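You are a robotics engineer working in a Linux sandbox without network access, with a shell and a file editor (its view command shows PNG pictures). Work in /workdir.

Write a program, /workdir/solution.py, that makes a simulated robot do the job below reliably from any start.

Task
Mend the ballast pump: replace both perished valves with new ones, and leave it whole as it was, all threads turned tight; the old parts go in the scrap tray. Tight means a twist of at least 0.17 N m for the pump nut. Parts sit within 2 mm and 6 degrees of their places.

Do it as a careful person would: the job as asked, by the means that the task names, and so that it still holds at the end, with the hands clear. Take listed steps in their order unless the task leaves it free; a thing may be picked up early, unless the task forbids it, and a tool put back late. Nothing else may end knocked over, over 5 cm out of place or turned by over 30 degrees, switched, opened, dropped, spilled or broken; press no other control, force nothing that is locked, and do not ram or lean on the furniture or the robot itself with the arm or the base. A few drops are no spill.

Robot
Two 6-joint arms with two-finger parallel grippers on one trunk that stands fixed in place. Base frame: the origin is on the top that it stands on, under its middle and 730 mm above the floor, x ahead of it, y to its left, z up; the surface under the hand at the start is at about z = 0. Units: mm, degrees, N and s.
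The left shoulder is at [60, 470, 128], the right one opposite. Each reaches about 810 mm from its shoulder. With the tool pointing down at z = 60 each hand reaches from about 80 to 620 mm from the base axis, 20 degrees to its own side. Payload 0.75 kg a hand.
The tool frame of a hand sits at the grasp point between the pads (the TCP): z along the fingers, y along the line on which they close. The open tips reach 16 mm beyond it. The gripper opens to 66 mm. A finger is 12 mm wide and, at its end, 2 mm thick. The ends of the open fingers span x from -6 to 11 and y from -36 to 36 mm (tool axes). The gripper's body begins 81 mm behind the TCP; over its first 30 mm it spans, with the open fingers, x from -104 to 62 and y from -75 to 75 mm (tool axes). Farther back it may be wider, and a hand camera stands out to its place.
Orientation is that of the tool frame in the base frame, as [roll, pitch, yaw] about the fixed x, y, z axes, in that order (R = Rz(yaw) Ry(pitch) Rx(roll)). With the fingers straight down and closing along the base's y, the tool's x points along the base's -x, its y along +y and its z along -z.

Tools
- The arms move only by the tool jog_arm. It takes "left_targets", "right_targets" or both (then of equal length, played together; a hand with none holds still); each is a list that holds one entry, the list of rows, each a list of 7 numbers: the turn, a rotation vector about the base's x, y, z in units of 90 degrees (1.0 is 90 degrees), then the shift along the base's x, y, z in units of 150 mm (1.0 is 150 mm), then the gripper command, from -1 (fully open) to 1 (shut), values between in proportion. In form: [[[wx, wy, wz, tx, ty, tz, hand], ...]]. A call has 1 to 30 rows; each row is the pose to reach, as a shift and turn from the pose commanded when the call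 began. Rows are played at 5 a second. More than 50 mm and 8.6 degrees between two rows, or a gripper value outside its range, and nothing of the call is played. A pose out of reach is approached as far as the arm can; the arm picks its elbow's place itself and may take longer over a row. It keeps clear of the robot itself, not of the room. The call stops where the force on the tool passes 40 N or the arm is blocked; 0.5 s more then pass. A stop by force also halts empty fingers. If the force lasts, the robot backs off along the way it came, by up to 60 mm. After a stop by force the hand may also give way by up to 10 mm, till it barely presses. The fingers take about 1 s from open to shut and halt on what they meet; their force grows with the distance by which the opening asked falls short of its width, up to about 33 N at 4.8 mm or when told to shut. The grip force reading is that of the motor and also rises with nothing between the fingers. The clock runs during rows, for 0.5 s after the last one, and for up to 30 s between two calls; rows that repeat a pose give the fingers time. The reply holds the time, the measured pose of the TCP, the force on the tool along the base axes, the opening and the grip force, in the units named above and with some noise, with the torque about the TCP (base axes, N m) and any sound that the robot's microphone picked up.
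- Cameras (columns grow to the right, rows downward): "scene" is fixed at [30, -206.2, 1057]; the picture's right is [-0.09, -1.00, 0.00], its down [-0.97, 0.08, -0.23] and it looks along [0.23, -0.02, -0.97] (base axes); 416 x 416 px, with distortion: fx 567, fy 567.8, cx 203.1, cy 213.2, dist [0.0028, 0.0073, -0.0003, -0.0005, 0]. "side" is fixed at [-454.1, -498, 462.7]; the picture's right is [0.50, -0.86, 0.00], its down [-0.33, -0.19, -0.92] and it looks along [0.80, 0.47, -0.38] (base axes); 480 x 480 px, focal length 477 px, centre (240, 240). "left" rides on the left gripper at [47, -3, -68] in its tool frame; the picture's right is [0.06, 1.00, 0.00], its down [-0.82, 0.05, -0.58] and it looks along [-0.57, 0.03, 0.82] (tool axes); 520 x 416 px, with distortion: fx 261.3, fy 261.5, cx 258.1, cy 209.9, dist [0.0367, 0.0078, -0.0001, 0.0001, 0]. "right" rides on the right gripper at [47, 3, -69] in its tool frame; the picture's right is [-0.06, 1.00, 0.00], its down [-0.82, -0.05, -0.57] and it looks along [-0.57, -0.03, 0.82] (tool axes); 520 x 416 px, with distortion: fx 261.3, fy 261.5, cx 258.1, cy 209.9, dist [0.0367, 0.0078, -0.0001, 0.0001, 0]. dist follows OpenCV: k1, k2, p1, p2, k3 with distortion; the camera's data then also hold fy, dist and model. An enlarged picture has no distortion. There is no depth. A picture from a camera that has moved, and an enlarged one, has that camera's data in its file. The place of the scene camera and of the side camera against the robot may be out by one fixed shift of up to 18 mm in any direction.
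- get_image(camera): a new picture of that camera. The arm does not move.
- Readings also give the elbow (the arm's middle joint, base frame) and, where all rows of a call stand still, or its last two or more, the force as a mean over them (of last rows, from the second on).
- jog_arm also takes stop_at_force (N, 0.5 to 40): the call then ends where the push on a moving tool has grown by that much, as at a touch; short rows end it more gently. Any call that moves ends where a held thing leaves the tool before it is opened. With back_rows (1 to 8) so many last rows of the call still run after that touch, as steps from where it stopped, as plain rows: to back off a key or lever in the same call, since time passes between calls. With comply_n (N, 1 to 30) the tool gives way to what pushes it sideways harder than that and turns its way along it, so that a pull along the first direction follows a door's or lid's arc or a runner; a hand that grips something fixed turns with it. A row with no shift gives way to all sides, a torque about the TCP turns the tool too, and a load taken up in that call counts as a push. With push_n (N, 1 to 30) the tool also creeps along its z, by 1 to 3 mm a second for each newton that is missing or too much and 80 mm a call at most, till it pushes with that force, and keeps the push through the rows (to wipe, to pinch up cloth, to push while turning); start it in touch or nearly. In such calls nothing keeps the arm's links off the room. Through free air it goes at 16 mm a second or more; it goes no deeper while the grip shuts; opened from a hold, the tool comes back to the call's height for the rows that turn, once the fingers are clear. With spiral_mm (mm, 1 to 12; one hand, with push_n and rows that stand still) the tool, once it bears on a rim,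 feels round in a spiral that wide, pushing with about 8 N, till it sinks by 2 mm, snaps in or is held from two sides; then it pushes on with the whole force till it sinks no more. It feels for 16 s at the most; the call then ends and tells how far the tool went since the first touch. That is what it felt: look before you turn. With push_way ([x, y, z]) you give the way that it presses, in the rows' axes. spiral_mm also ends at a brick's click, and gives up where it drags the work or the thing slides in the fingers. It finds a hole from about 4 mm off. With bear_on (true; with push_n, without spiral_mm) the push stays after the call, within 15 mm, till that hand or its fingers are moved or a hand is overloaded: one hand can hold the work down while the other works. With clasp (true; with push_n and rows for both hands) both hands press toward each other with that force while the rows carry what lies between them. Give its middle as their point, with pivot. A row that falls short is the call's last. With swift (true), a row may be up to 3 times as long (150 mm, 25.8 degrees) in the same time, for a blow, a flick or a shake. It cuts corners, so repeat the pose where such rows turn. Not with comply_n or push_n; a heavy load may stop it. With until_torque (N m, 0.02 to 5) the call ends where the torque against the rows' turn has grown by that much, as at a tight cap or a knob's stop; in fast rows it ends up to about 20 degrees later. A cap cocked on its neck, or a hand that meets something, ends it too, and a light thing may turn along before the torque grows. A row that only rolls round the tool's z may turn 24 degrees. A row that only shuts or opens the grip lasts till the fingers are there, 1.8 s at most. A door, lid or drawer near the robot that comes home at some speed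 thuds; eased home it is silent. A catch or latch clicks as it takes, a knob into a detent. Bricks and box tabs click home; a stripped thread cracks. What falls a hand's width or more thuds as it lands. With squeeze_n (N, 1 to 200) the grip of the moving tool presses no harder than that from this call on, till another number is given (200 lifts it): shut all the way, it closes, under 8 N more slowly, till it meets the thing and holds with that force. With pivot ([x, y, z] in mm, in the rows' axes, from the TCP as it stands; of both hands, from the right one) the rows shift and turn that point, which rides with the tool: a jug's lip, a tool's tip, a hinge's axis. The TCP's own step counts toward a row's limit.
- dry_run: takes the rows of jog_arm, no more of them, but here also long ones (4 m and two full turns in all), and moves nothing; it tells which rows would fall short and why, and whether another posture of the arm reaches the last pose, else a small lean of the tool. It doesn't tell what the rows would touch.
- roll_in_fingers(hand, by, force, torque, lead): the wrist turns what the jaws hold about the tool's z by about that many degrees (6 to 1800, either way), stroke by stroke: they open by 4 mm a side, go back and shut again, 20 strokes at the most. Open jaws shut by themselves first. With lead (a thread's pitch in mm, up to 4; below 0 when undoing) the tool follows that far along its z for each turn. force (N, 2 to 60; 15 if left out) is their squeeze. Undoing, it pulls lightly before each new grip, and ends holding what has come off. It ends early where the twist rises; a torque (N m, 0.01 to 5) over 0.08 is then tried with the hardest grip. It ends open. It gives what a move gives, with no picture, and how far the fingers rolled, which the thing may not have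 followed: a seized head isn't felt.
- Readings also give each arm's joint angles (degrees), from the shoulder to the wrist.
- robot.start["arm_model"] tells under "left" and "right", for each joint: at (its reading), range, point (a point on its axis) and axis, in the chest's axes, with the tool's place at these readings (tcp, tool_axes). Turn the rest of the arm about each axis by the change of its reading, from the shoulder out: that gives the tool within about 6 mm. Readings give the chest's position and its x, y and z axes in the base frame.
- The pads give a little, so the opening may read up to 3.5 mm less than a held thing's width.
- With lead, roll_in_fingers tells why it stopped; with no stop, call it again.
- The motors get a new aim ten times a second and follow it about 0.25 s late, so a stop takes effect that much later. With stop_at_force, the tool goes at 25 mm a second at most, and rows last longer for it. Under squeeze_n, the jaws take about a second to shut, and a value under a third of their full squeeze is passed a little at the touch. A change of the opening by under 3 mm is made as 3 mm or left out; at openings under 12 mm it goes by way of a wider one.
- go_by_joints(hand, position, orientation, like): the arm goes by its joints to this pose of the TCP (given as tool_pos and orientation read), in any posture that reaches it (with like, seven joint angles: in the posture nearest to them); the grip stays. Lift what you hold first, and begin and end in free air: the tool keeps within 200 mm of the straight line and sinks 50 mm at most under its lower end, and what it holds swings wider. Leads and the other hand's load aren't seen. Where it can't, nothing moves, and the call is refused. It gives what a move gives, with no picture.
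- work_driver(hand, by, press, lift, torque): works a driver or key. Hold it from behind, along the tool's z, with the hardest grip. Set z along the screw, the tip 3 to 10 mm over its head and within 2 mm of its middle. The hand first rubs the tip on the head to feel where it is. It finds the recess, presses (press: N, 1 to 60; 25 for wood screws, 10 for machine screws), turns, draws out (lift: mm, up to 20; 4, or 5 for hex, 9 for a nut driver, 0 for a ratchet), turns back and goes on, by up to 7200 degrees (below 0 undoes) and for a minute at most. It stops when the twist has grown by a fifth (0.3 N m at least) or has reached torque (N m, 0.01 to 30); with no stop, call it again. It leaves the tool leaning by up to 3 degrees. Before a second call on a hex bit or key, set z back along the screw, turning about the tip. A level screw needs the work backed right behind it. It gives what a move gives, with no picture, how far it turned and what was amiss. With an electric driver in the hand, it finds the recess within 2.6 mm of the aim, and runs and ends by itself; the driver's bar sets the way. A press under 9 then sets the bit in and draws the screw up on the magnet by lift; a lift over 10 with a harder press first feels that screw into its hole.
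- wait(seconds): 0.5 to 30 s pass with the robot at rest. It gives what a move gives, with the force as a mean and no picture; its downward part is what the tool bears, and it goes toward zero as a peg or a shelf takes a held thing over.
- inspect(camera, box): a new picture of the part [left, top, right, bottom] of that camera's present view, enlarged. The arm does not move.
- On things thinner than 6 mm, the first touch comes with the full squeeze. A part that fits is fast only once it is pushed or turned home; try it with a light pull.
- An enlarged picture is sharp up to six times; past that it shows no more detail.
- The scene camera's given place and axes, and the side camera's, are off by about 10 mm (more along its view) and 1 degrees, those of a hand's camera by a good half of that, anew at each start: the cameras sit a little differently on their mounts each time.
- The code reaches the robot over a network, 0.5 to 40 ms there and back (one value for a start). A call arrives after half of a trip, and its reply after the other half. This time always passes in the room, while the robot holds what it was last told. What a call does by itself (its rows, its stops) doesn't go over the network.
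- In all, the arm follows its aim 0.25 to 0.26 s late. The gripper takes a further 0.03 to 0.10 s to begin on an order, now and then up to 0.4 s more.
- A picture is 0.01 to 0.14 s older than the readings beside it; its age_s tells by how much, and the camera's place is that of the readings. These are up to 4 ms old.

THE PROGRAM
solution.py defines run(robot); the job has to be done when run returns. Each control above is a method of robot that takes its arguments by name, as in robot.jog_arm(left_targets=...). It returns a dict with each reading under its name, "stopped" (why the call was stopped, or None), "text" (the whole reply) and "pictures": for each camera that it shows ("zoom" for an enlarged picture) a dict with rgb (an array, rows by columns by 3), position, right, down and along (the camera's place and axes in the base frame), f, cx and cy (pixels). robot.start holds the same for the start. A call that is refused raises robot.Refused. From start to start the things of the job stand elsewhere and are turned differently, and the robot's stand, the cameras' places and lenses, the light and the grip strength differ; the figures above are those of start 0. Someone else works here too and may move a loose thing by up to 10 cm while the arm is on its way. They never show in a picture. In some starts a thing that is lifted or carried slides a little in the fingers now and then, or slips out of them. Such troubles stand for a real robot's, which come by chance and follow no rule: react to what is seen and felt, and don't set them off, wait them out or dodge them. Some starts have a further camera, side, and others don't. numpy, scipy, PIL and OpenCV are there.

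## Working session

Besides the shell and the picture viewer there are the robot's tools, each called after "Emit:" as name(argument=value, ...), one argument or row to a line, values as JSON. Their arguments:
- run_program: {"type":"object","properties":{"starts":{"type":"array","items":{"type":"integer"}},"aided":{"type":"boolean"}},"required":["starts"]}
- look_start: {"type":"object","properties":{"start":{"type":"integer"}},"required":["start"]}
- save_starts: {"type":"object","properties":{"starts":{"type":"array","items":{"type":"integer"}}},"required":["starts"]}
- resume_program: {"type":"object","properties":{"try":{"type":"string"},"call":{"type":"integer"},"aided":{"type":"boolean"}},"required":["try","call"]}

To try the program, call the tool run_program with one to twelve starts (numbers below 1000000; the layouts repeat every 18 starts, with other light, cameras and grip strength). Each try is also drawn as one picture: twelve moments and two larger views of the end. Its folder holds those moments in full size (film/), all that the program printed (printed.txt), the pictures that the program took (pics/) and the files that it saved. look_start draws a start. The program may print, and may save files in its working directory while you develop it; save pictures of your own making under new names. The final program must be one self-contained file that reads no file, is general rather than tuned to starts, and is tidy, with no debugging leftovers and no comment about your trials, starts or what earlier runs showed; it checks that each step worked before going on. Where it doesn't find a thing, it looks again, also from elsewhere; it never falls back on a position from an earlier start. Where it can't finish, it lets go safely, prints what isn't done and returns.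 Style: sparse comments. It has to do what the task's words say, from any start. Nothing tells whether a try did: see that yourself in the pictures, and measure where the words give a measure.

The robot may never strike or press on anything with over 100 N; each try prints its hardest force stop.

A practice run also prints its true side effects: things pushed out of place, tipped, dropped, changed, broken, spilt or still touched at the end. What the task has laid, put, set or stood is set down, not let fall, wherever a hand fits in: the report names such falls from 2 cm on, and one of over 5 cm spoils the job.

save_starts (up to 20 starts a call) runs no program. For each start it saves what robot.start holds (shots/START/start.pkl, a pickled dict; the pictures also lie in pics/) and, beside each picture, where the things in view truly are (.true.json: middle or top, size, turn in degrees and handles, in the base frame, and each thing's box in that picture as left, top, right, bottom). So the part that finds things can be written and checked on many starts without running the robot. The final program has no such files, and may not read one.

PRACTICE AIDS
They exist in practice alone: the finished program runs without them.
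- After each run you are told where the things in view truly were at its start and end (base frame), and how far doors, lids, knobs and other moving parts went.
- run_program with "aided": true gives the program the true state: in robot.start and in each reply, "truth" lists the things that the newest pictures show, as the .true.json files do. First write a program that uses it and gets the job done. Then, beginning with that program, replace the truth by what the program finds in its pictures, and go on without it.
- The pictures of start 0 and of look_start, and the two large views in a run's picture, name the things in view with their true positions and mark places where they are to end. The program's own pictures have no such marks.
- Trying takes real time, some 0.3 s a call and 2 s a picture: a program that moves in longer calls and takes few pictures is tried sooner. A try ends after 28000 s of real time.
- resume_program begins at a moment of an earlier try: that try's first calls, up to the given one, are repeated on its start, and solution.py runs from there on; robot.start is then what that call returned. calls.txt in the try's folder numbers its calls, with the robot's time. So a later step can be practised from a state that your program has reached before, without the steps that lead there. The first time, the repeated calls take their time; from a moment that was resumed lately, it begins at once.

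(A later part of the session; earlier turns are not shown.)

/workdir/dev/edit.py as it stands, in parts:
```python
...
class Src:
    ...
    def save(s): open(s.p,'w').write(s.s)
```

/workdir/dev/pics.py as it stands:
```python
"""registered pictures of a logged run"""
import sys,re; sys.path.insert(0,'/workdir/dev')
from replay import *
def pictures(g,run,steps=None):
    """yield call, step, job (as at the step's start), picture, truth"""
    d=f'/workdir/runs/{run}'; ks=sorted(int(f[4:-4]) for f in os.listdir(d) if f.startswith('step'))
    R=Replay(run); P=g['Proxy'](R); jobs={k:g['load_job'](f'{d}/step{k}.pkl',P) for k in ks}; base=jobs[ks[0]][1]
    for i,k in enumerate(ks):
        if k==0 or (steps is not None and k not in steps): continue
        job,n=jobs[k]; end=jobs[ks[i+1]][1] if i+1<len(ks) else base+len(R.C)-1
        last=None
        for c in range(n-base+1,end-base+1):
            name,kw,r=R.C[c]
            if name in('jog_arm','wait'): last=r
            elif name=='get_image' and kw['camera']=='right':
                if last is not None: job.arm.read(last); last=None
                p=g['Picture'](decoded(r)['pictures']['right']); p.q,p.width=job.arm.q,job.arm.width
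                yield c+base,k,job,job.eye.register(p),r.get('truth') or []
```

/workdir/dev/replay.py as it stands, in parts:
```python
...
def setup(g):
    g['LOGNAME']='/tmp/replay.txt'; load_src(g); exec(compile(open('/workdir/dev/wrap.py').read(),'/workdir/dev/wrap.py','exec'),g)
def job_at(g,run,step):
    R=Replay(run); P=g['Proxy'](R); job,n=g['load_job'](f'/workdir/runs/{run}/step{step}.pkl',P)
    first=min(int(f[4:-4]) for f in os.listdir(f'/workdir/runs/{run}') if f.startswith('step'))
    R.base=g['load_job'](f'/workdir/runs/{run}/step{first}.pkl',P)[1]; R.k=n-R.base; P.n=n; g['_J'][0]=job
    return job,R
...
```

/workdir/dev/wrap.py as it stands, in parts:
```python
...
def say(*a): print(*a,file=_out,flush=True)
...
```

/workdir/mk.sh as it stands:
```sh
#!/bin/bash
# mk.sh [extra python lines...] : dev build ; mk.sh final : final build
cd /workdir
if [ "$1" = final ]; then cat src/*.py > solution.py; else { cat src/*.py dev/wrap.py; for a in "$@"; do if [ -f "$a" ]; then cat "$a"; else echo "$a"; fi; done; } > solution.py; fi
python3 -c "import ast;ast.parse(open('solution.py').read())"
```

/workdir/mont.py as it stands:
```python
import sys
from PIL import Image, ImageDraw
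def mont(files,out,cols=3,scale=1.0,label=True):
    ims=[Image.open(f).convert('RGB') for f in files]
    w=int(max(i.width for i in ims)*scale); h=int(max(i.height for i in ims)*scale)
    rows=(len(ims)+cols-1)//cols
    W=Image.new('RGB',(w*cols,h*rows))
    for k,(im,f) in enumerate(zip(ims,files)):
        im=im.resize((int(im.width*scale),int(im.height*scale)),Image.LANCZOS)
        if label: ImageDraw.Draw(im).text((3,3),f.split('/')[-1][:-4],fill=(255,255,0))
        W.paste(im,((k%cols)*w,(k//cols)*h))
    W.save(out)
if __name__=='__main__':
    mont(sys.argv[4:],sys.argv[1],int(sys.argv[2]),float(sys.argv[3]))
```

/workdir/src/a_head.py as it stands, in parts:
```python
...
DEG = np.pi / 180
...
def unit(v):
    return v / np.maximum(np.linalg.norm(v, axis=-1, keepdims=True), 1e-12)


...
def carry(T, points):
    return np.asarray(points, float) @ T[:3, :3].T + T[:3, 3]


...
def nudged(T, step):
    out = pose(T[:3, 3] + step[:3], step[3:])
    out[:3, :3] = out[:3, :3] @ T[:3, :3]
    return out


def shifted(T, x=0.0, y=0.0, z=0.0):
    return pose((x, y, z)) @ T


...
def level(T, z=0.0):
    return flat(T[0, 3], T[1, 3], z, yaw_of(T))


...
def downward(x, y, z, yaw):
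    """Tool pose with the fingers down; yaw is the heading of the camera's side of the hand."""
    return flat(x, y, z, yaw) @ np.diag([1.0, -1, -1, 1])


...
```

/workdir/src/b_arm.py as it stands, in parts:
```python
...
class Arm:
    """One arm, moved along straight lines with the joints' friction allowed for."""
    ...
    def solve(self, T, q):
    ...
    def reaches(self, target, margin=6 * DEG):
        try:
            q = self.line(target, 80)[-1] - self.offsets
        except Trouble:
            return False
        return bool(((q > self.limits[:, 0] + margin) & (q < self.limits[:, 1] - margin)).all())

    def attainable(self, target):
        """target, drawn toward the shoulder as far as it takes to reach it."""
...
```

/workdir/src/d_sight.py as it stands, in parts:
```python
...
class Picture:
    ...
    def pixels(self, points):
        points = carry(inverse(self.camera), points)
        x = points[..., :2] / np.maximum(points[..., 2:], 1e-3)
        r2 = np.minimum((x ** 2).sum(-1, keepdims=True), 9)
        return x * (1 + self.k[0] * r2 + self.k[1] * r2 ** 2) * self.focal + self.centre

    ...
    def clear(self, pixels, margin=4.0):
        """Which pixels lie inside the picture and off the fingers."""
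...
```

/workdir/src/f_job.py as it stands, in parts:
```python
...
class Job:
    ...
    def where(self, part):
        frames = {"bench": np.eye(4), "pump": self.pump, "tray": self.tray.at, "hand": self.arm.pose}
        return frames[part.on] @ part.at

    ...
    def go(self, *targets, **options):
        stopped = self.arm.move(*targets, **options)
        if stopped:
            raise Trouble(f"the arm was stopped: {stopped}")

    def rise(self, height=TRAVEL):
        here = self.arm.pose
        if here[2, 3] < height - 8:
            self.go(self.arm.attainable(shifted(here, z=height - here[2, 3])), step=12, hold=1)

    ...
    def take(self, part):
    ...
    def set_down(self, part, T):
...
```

```bash
cd /workdir && cat > /tmp/pl.py <<'E'
import sys; sys.path.insert(0,'/workdir/dev')
from pics import *
g=globals(); setup(g); out=[]
for c,k,job,p,tr in pictures(g,'020_start8',(5,)):
    x=np.array([347,47,21.]); uv=p.pixels(x)
    if c>308 and c<345 and p.clear(uv,0):
        n=np.array([np.cos(-26*DEG+np.pi/2),np.sin(-26*DEG+np.pi/2),0]); out.append((unit(p.eye-x)@n,c,p,uv))
print([(round(o[0],2),o[1]) for o in out]); print([t for t in tr if 'plate' in t['name']][:1])
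out.sort(key=lambda o:o[0])
for i,o in enumerate([out[0],out[1],out[-2],out[-1]]):
    u,v=o[3].astype(int); im=Image.fromarray(o[2].soft.astype(np.uint8)).crop((u-60,v-60,u+60,v+60)).resize((360,360),Image.BICUBIC); im.save(f'/tmp/d{i}.png')
E
python3 /tmp/pl.py; python3 mont.py /tmp/m.png 4 1 /tmp/d[0-3].png
```

```text
[(np.float64(-0.22), 310), (np.float64(-0.52), 324), (np.float64(-0.46), 326), (np.float64(-0.34), 328), (np.float64(-0.34), 330), (np.float64(-0.52), 344)]
[{'name': 'valve plate', 'centre': [347.0, 47.0, 21.0], 'size': [110.0, 42.0, 14.0], 'yaw': -26.0, 'tilt': 90, 'foot_top_z': [0.0, 42.0]}]
```

View /tmp/m.png

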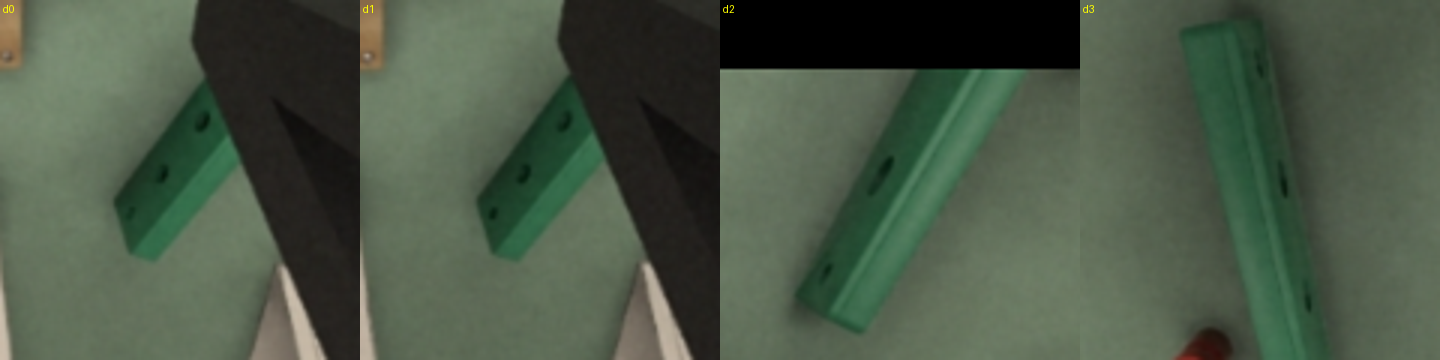

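```bash
cd /workdir && cat > /tmp/x4.py <<'E'
def EXTRA(job):
    arm=job.arm; side=Picture(job.robot.get_image(camera='side')['pictures']['side'])
    for part in job.stack:
        spot=level(part.at); job.take(part); job.rise(200)
        up=downward(230,-150,260,0.0); job.go(up)
        d=unit(side.eye-up[:3,3]); ax=unit(np.cross([0,0,-1],d))
        q0=arm.q.copy()
        for a in (50,70,85):
            T=nudged(up,np.r_[0,0,0,ax*a*DEG])
            if arm.reaches(T): job.go(T); say('tilt',a)
        u,v=side.pixels(carry(job.where(part),[0,0,0])).astype(int).tolist()
        z=job.robot.inspect(camera='side',box=[u-50,v-50,u+50,v+50])['pictures']['zoom']
        cv2.imwrite(f'under{part.name[:3]}.png',np.asarray(z['rgb'],np.uint8)[...,::-1])
        job.go(up); job.set_down(part,spot)
E
./mk.sh /tmp/x4.py 'RESUME=("019_start11",6)' 'LAST=6'; grep 'STEP 6' runs/019_start11/log.txt
```

```text
==== STEP 6 at call 277: scrap a perished valve
```

Emit:
resume_program(
  try="019_start11",
  call=277,
  aided=true,
)

```text
start 11: the program ran to its end; ended at 606 s after 96 calls; force stops 0; side effects: none; picture: runs/021_start11/film.png
truly, at the start (base frame, mm): new valve middle [131.0, -236.0, 12.0], turned 31.0 degrees; new valve middle [-10.0, -136.0, 12.0], turned -104.0 degrees; valve plate middle [220.0, -100.0, 52.0], turned -90.0 degrees; pump head middle [212.0, -100.0, 70.0], turned -90.0 degrees; clamp bar middle [220.0, -100.0, 86.0], turned -90.0 degrees; pump nut middle [220.0, -55.0, 96.0], turned -90.0 degrees; pump nut middle [220.0, -145.0, 96.0], turned -90.0 degrees; scrap tray top [238.0, -293.0, 4.0], turned 97.0 degrees; large gear middle [240.0, 446.0, 38.0], turned -90.0 degrees; large gear middle [240.0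, 524.0, 38.0], turned -90.0 degrees; gear holder middle [240.0, 485.0, 10.0], turned -90.0 degrees; scrap tray middle [238.0, -293.0, 11.0], turned -83.0 degrees; leaflet middle [477.0, -181.0, 133.0], turned -87.0 degrees; bearing bar middle [360.0, 290.0, 17.0], turned -90.0 degrees; bar rest middle [360.0, 310.0, 7.0], turned -90.0 degrees; leaflet middle [539.0, 320.0, 133.0], turned -90.0 degrees
truly, at the end (base frame, mm): new valve middle [131.0, -236.0, 12.0], turned 31.0 degrees; new valve middle [-10.0, -136.0, 12.0], turned -104.0 degrees; valve plate middle [132.0, 23.0, 7.0], turned -150.0 degrees; pump head middle [69.0, -168.0, 11.0], turned -120.0 degrees; clamp bar middle [300.0, 22.0, 5.0], turned -30.0 degrees; pump nut middle [312.0, -255.0, 7.0], turned -144.0 degrees; pump nut middle [107.0, -293.0, 7.0], turned 100.0 degrees; perished valve middle [220.0, -83.0, 50.0], turned -90.0 degrees; perished valve middle [220.0, -117.0, 50.0], turned -90.0 degrees; scrap tray top [238.0, -293.0, 4.0], turned 97.0 degrees; drive joint middle [275.0, 95.0, 15.0], turned -90.0 degrees; drive joint middle [330.0, 95.0, 15.0], turned -90.0 degrees; gearbox nut middle [207.0, 95.0, 7.0], turned -90.0 degrees; gearbox nut middle [145.0, 95.0, 7.0], turned -90.0 degrees; bronze bush middle [135.0, 185.0, 8.0], turned -90.0 degrees; leaflet middle [477.0, -181.0, 133.0], turned -87.0 degrees
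END ok
```

```bash
cd /workdir && grep '^tilt' runs/021_start11/log.txt | tr '\n' ' '; python3 mont.py /tmp/m.png 3 0.8 runs/021_start11/under*.png
```

```text
(no output)
```

View /tmp/m.png

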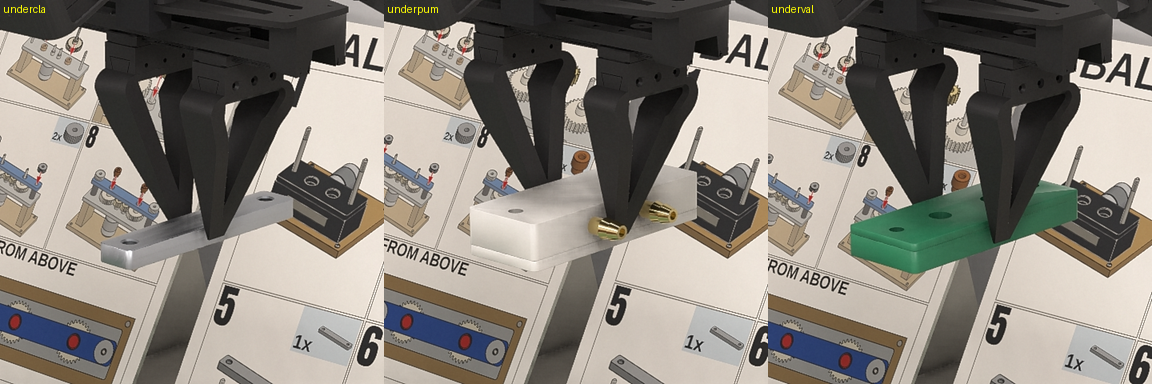

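```bash
cd /workdir && cat > /tmp/x4.py <<'E'
def EXTRA(job):
    arm=job.arm; left=Arm(job.robot,'left')
    z=unit(np.array([0.55,-0.83,0.0])); x=np.array([0,0,-1.0]); R=np.c_[x,np.cross(z,x),z]
    try: r=job.robot.go_by_joints(hand='left',position=[270,130,240],orientation=Rotation.from_matrix(R).as_euler('xyz',degrees=True).tolist()); print(r['left_tool_pos'])
    except Exception as e: print(e); return
    for part in job.stack:
        spot=level(part.at); job.take(part); job.rise(200)
        up=downward(300,-10,345,-150*DEG); job.go(arm.attainable(shifted(up,y=-120)),arm.attainable(up))
        p=Picture(job.robot.get_image(camera='left')['pictures']['left'])
        u,v=p.pixels(carry(job.where(part),[0,0,0])).astype(int).tolist(); u=int(np.clip(u,110,410)); v=int(np.clip(v,90,326))
        z=job.robot.inspect(camera='left',box=[u-110,v-88,u+110,v+88])['pictures']['zoom']
        cv2.imwrite(f'under{part.name[:3]}.png',np.asarray(z['rgb'],np.uint8)[...,::-1])
        job.go(arm.attainable(shifted(up,y=-120))); job.go(downward(230,-150,220,-150*DEG)); job.set_down(part,spot)
E
./mk.sh /tmp/x4.py 'RESUME=("019_start11",6)' 'LAST=6'
cat > /tmp/lean.py <<'E'
import sys; sys.path.insert(0,'/workdir/dev')
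from pics import *
g=globals(); setup(g); job,R=job_at(g,'019_start11',6); arm=job.arm; print(arm.limits/DEG)
arm.q=arm.solve(downward(230,-200,155,-150*DEG),arm.q)
for x,y in((120,-250),(130,-100),(300,-250),(300,0),(150,20)):
    rad=np.arctan2(y+470,x-60); row=[]
    for d in range(0,360,30):
        m=0
        for a in range(10,80,5):
            ax=np.cross([0,0,-1],[np.cos(rad+d*DEG),np.sin(rad+d*DEG),0])
            if any(arm.reaches(nudged(downward(x,y,20,rad+d*DEG+h),np.r_[0,0,0,ax*a*DEG]),5*DEG) for h in (0,np.pi)): m=a
            else: break
        row.append(m)
    print((x,y),row)
E
python3 /tmp/lean.py
```

```text
[[-175.  175.]
 [-104.   70.]
 [   2.  178.]
 [-175.  175.]
 [-105.  126.]
 [-175.  175.]]
(120, -250) [35, 75, 75, 75, 75, 75, 75, 75, 75, 75, 75, 75]
(130, -100) [35, 75, 75, 75, 75, 60, 55, 60, 75, 75, 75, 75]
(300, -250) [45, 75, 75, 75, 75, 70, 65, 70, 75, 75, 75, 75]
(300, 0) [75, 75, 75, 75, 35, 20, 20, 20, 35, 75, 75, 75]
(150, 20) [45, 75, 75, 75, 50, 30, 25, 30, 50, 75, 75, 75]
```

Emit:
resume_program(
  try="019_start11",
  call=277,
  aided=true,
)

```text
start 11: the program ran to its end; ended at 621 s after 109 calls; force stops 0; side effects: none; picture: runs/022_start11/film.png
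truly, at the start (base frame, mm): new valve middle [131.0, -236.0, 12.0], turned 31.0 degrees; new valve middle [-10.0, -136.0, 12.0], turned -104.0 degrees; valve plate middle [220.0, -100.0, 52.0], turned -90.0 degrees; pump head middle [212.0, -100.0, 70.0], turned -90.0 degrees; clamp bar middle [220.0, -100.0, 86.0], turned -90.0 degrees; pump nut middle [220.0, -55.0, 96.0], turned -90.0 degrees; pump nut middle [220.0, -145.0, 96.0], turned -90.0 degrees; scrap tray top [238.0, -293.0, 4.0], turned 97.0 degrees; large gear middle [240.0, 446.0, 38.0], turned -90.0 degrees; large gear middle [240.0, 524.0, 38.0], turned -90.0 degrees; gear holder middle [240.0, 485.0, 10.0], turned -90.0 degrees; scrap tray middle [238.0, -293.0, 11.0], turned -83.0 degrees; leaflet middle [477.0, -181.0, 133.0], turned -87.0 degrees; bearing bar middle [360.0, 290.0, 17.0], turned -90.0 degrees; bar rest middle [360.0, 310.0, 7.0], turned -90.0 degrees; leaflet middle [539.0, 320.0, 133.0], turned -90.0 degrees
truly, at the end (base frame, mm): new valve middle [131.0, -236.0, 12.0], turned 31.0 degrees; new valve middle [-10.0, -136.0, 12.0], turned -104.0 degrees; valve plate middle [131.0, 21.0, 7.0], turned -150.0 degrees; pump head middle [65.0, -167.0, 11.0], turned -120.0 degrees; clamp bar middle [303.0, 25.0, 5.0], turned -30.0 degrees; pump nut middle [312.0, -255.0, 7.0], turned -144.0 degrees; pump nut middle [107.0, -293.0, 7.0], turned 100.0 degrees; perished valve middle [220.0, -83.0, 50.0], turned -90.0 degrees; perished valve middle [220.0, -117.0, 50.0], turned -90.0 degrees; scrap tray top [238.0, -293.0, 4.0], turned 97.0 degrees; drive joint middle [330.0, 95.0, 15.0], turned -90.0 degrees; drive joint middle [275.0, 95.0, 15.0], turned -90.0 degrees; gearbox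 nut middle [207.0, 95.0, 7.0], turned -90.0 degrees; gearbox nut middle [145.0, 95.0, 7.0], turned -90.0 degrees; bronze bush middle [135.0, 185.0, 8.0], turned -90.0 degrees; bearing bar middle [360.0, 290.0, 17.0], turned -90.0 degrees
[271.0, 130.2, 239.8]
END ok
```

```bash
cd /workdir && python3 mont.py /tmp/m.png 3 0.8 runs/022_start11/under*.png
```

```text
(no output)
```

View /tmp/m.png

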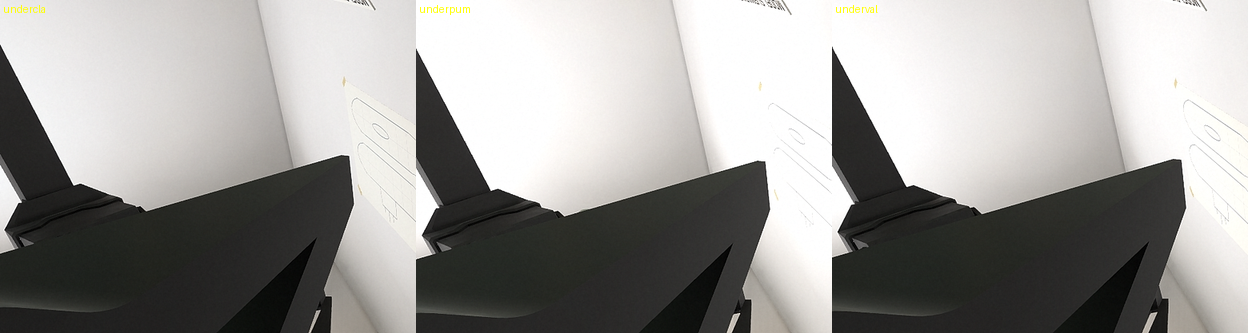

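```bash
cd /workdir && sed -i 's/np.array(\[0.55,-0.83,0.0\])/np.array([0.3,-0.95,0.02])/; s/position=\[270,130,240\]/position=[270,85,250]/' /tmp/x4.py && ./mk.sh /tmp/x4.py 'RESUME=("019_start11",6)' 'LAST=6'
```

```text
(no output)
```

Emit:
resume_program(
  try="019_start11",
  call=277,
  aided=true,
)

```text
start 11: the program ran to its end; ended at 465 s after 4 calls; force stops 1, the hardest at 40 N; side effects: none; picture: runs/023_start11/film.png
truly, at the start (base frame, mm): new valve middle [131.0, -236.0, 12.0], turned 31.0 degrees; new valve middle [-10.0, -136.0, 12.0], turned -104.0 degrees; valve plate middle [220.0, -100.0, 52.0], turned -90.0 degrees; pump head middle [212.0, -100.0, 70.0], turned -90.0 degrees; clamp bar middle [220.0, -100.0, 86.0], turned -90.0 degrees; pump nut middle [220.0, -55.0, 96.0], turned -90.0 degrees; pump nut middle [220.0, -145.0, 96.0], turned -90.0 degrees; scrap tray top [238.0, -293.0, 4.0], turned 97.0 degrees; large gear middle [240.0, 446.0, 38.0], turned -90.0 degrees; large gear middle [240.0, 524.0, 38.0], turned -90.0 degrees; gear holder middle [240.0, 485.0, 10.0], turned -90.0 degrees; scrap tray middle [238.0, -293.0, 11.0], turned -83.0 degrees; leaflet middle [477.0, -181.0, 133.0], turned -87.0 degrees; bearing bar middle [360.0, 290.0, 17.0], turned -90.0 degrees; bar rest middle [360.0, 310.0, 7.0], turned -90.0 degrees; leaflet middle [539.0, 320.0, 133.0], turned -90.0 degrees
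truly, at the end (base frame, mm): new valve middle [131.0, -236.0, 12.0], turned 31.0 degrees; new valve middle [-10.0, -136.0, 12.0], turned -104.0 degrees; valve plate middle [132.0, 21.0, 7.0], turned -150.0 degrees; pump head middle [65.0, -167.0, 11.0], turned -120.0 degrees; clamp bar middle [300.0, 21.0, 5.0], turned -30.0 degrees; pump nut middle [312.0, -255.0, 7.0], turned -144.0 degrees; pump nut middle [107.0, -293.0, 7.0], turned 100.0 degrees; perished valve middle [220.0, -83.0, 50.0], turned -90.0 degrees; perished valve middle [220.0, -117.0, 50.0], turned -90.0 degrees; scrap tray top [238.0, -293.0, 4.0], turned 97.0 degrees; gearbox nut middle [145.0, 95.0, 7.0], turned -90.0 degrees; gearbox nut middle [207.0, 95.0, 7.0], turned -90.0 degrees; drive joint middle [275.0, 95.0, 15.0], turned -90.0 degrees; bronze bush middle [135.0, 185.0, 8.0], turned -90.0 degrees; drive joint middle [330.0, 95.0, 15.0], turned -90.0 degrees; bronze bush middle [135.0, 240.0, 8.0], turned -90.0 degrees
[271.8, 85.7, 248.8]
END step 6 Trouble: the arm was stopped: stopped in row 11 (right hand): the force on the tool passed its limit at 40 N (the readings are from after the stop) (hand on the other arm); the commanded pose is now the measured one
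```

```bash
cd /workdir && python3 mont.py /tmp/m.png 3 0.8 runs/023_start11/under*.png
```

```text
Traceback (most recent call last):
  File "/workdir/mont.py", line 14, in <module>
    mont(sys.argv[4:],sys.argv[1],int(sys.argv[2]),float(sys.argv[3]))
    ~~~~^^^^^^^^^^^^^^^^^^^^^^^^^^^^^^^^^^^^^^^^^^^^^^^^^^^^^^^^^^^^^^
  File "/workdir/mont.py", line 4, in mont
    ims=[Image.open(f).convert('RGB') for f in files]
         ~~~~~~~~~~^^^
FileNotFoundError: [Errno 2] No such file or directory: 'runs/023_start11/under*.png'
```

View /tmp/m.png

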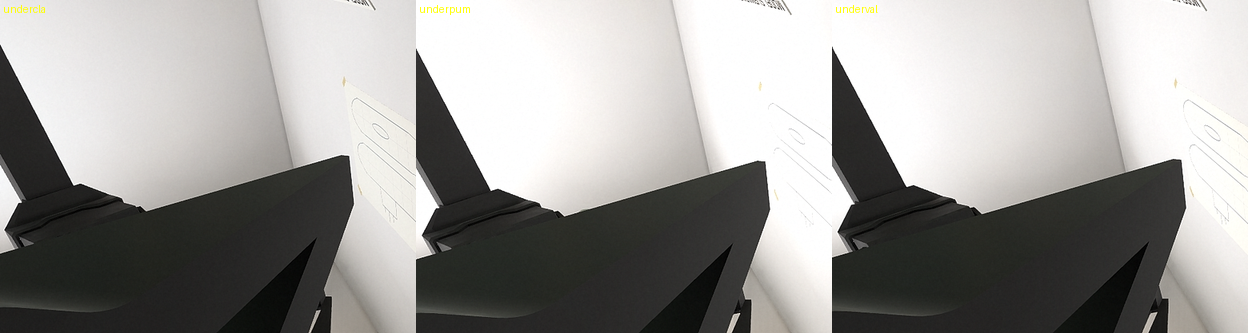

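```bash
cd /workdir && sed -i 's/position=\[270,85,250\]/position=[245,150,235]/; s/downward(300,-10,345/downward(300,-10,365/' /tmp/x4.py && ./mk.sh /tmp/x4.py 'RESUME=("019_start11",6)' 'LAST=6'
```

```text
(no output)
```

Emit:
resume_program(
  try="019_start11",
  call=277,
  aided=true,
)

```text
start 11: the program ran to its end; ended at 484 s after 17 calls; force stops 0; side effects: pump plate is still touched; picture: runs/024_start11/film.png
truly, at the start (base frame, mm): new valve middle [131.0, -236.0, 12.0], turned 31.0 degrees; new valve middle [-10.0, -136.0, 12.0], turned -104.0 degrees; valve plate middle [220.0, -100.0, 52.0], turned -90.0 degrees; pump head middle [212.0, -100.0, 70.0], turned -90.0 degrees; clamp bar middle [220.0, -100.0, 86.0], turned -90.0 degrees; pump nut middle [220.0, -55.0, 96.0], turned -90.0 degrees; pump nut middle [220.0, -145.0, 96.0], turned -90.0 degrees; scrap tray top [238.0, -293.0, 4.0], turned 97.0 degrees; large gear middle [240.0, 446.0, 38.0], turned -90.0 degrees; large gear middle [240.0, 524.0, 38.0], turned -90.0 degrees; gear holder middle [240.0, 485.0, 10.0], turned -90.0 degrees; scrap tray middle [238.0, -293.0, 11.0], turned -83.0 degrees; leaflet middle [477.0, -181.0, 133.0], turned -87.0 degrees; bearing bar middle [360.0, 290.0, 17.0], turned -90.0 degrees; bar rest middle [360.0, 310.0, 7.0], turned -90.0 degrees; leaflet middle [539.0, 320.0, 133.0], turned -90.0 degrees
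truly, at the end (base frame, mm): new valve middle [131.0, -236.0, 12.0], turned 31.0 degrees; new valve middle [-10.0, -136.0, 12.0], turned -104.0 degrees; valve plate middle [133.0, 23.0, 189.0], turned -150.0 degrees; pump head middle [65.0, -167.0, 11.0], turned -120.0 degrees; clamp bar middle [300.0, 21.0, 5.0], turned -30.0 degrees; pump nut middle [312.0, -255.0, 7.0], turned -144.0 degrees; pump nut middle [107.0, -293.0, 7.0], turned 100.0 degrees; perished valve middle [220.0, -83.0, 50.0], turned -90.0 degrees; perished valve middle [220.0, -117.0, 50.0], turned -90.0 degrees; scrap tray top [238.0, -293.0, 4.0], turned 97.0 degrees; gearbox nut middle [145.0, 95.0, 7.0], turned -90.0 degrees; drive joint middle [275.0, 95.0, 15.0], turned -90.0 degrees; gearbox nut middle [207.0, 95.0, 7.0], turned -90.0 degrees; drive joint middle [330.0, 95.0, 15.0], turned -90.0 degrees; bronze bush middle [135.0, 185.0, 8.0], turned -90.0 degrees; bronze bush middle [135.0, 240.0, 8.0], turned -90.0 degrees
[246.9, 150.4, 233.7]
END step 6 Trouble: a pose is out of reach
```

```bash
cd /workdir && rm /tmp/m.png; python3 mont.py /tmp/m.png 3 0.8 runs/024_start11/under*.png
```

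```text
Traceback (most recent call last):
  File "/workdir/mont.py", line 14, in <module>
    mont(sys.argv[4:],sys.argv[1],int(sys.argv[2]),float(sys.argv[3]))
    ~~~~^^^^^^^^^^^^^^^^^^^^^^^^^^^^^^^^^^^^^^^^^^^^^^^^^^^^^^^^^^^^^^
  File "/workdir/mont.py", line 4, in mont
    ims=[Image.open(f).convert('RGB') for f in files]
         ~~~~~~~~~~^^^
FileNotFoundError: [Errno 2] No such file or directory: 'runs/024_start11/under*.png'
```

View /tmp/m.png

```text
The path /tmp/m.png does not exist. Please provide a valid path.
```

```bash
cd /workdir && sed -i 's/position=\[245,150,235\]/position=[245,150,215]/; s/downward(300,-10,365/downward(300,-10,345/' /tmp/x4.py && ./mk.sh /tmp/x4.py 'RESUME=("019_start11",6)' 'LAST=6'
```

```text
(no output)
```

Emit:
resume_program(
  try="019_start11",
  call=277,
  aided=true,
)

```text
start 11: the program ran to its end; ended at 604 s after 95 calls; force stops 0; side effects: none; picture: runs/025_start11/film.png
truly, at the start (base frame, mm): new valve middle [131.0, -236.0, 12.0], turned 31.0 degrees; new valve middle [-10.0, -136.0, 12.0], turned -104.0 degrees; valve plate middle [220.0, -100.0, 52.0], turned -90.0 degrees; pump head middle [212.0, -100.0, 70.0], turned -90.0 degrees; clamp bar middle [220.0, -100.0, 86.0], turned -90.0 degrees; pump nut middle [220.0, -55.0, 96.0], turned -90.0 degrees; pump nut middle [220.0, -145.0, 96.0], turned -90.0 degrees; scrap tray top [238.0, -293.0, 4.0], turned 97.0 degrees; large gear middle [240.0, 446.0, 38.0], turned -90.0 degrees; large gear middle [240.0, 524.0, 38.0], turned -90.0 degrees; gear holder middle [240.0, 485.0, 10.0], turned -90.0 degrees; scrap tray middle [238.0, -293.0, 11.0], turned -83.0 degrees; leaflet middle [477.0, -181.0, 133.0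], turned -87.0 degrees; bearing bar middle [360.0, 290.0, 17.0], turned -90.0 degrees; bar rest middle [360.0, 310.0, 7.0], turned -90.0 degrees; leaflet middle [539.0, 320.0, 133.0], turned -90.0 degrees
truly, at the end (base frame, mm): new valve middle [131.0, -236.0, 12.0], turned 31.0 degrees; new valve middle [-10.0, -136.0, 12.0], turned -104.0 degrees; valve plate middle [132.0, 21.0, 7.0], turned -150.0 degrees; pump head middle [61.0, -163.0, 11.0], turned -120.0 degrees; clamp bar middle [300.0, 21.0, 5.0], turned -30.0 degrees; pump nut middle [312.0, -255.0, 7.0], turned -144.0 degrees; pump nut middle [107.0, -293.0, 7.0], turned 100.0 degrees; perished valve middle [220.0, -83.0, 50.0], turned -90.0 degrees; perished valve middle [220.0, -117.0, 50.0], turned -90.0 degrees; scrap tray top [238.0, -293.0, 4.0], turned 97.0 degrees; drive joint middle [275.0, 95.0, 15.0], turned -90.0 degrees; drive joint middle [330.0, 95.0, 15.0], turned -90.0 degrees; gearbox nut middle [207.0, 95.0, 7.0], turned -90.0 degrees; gearbox nut middle [145.0, 95.0, 7.0], turned -90.0 degrees; bronze bush middle [135.0, 185.0, 8.0], turned -90.0 degrees; bronze bush middle [135.0, 240.0, 8.0], turned -90.0 degrees
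[246.6, 149.7, 215.0]
END ok
```

```bash
cd /workdir && python3 mont.py /tmp/m.png 3 0.8 runs/025_start11/under*.png
```

```text
(no output)
```

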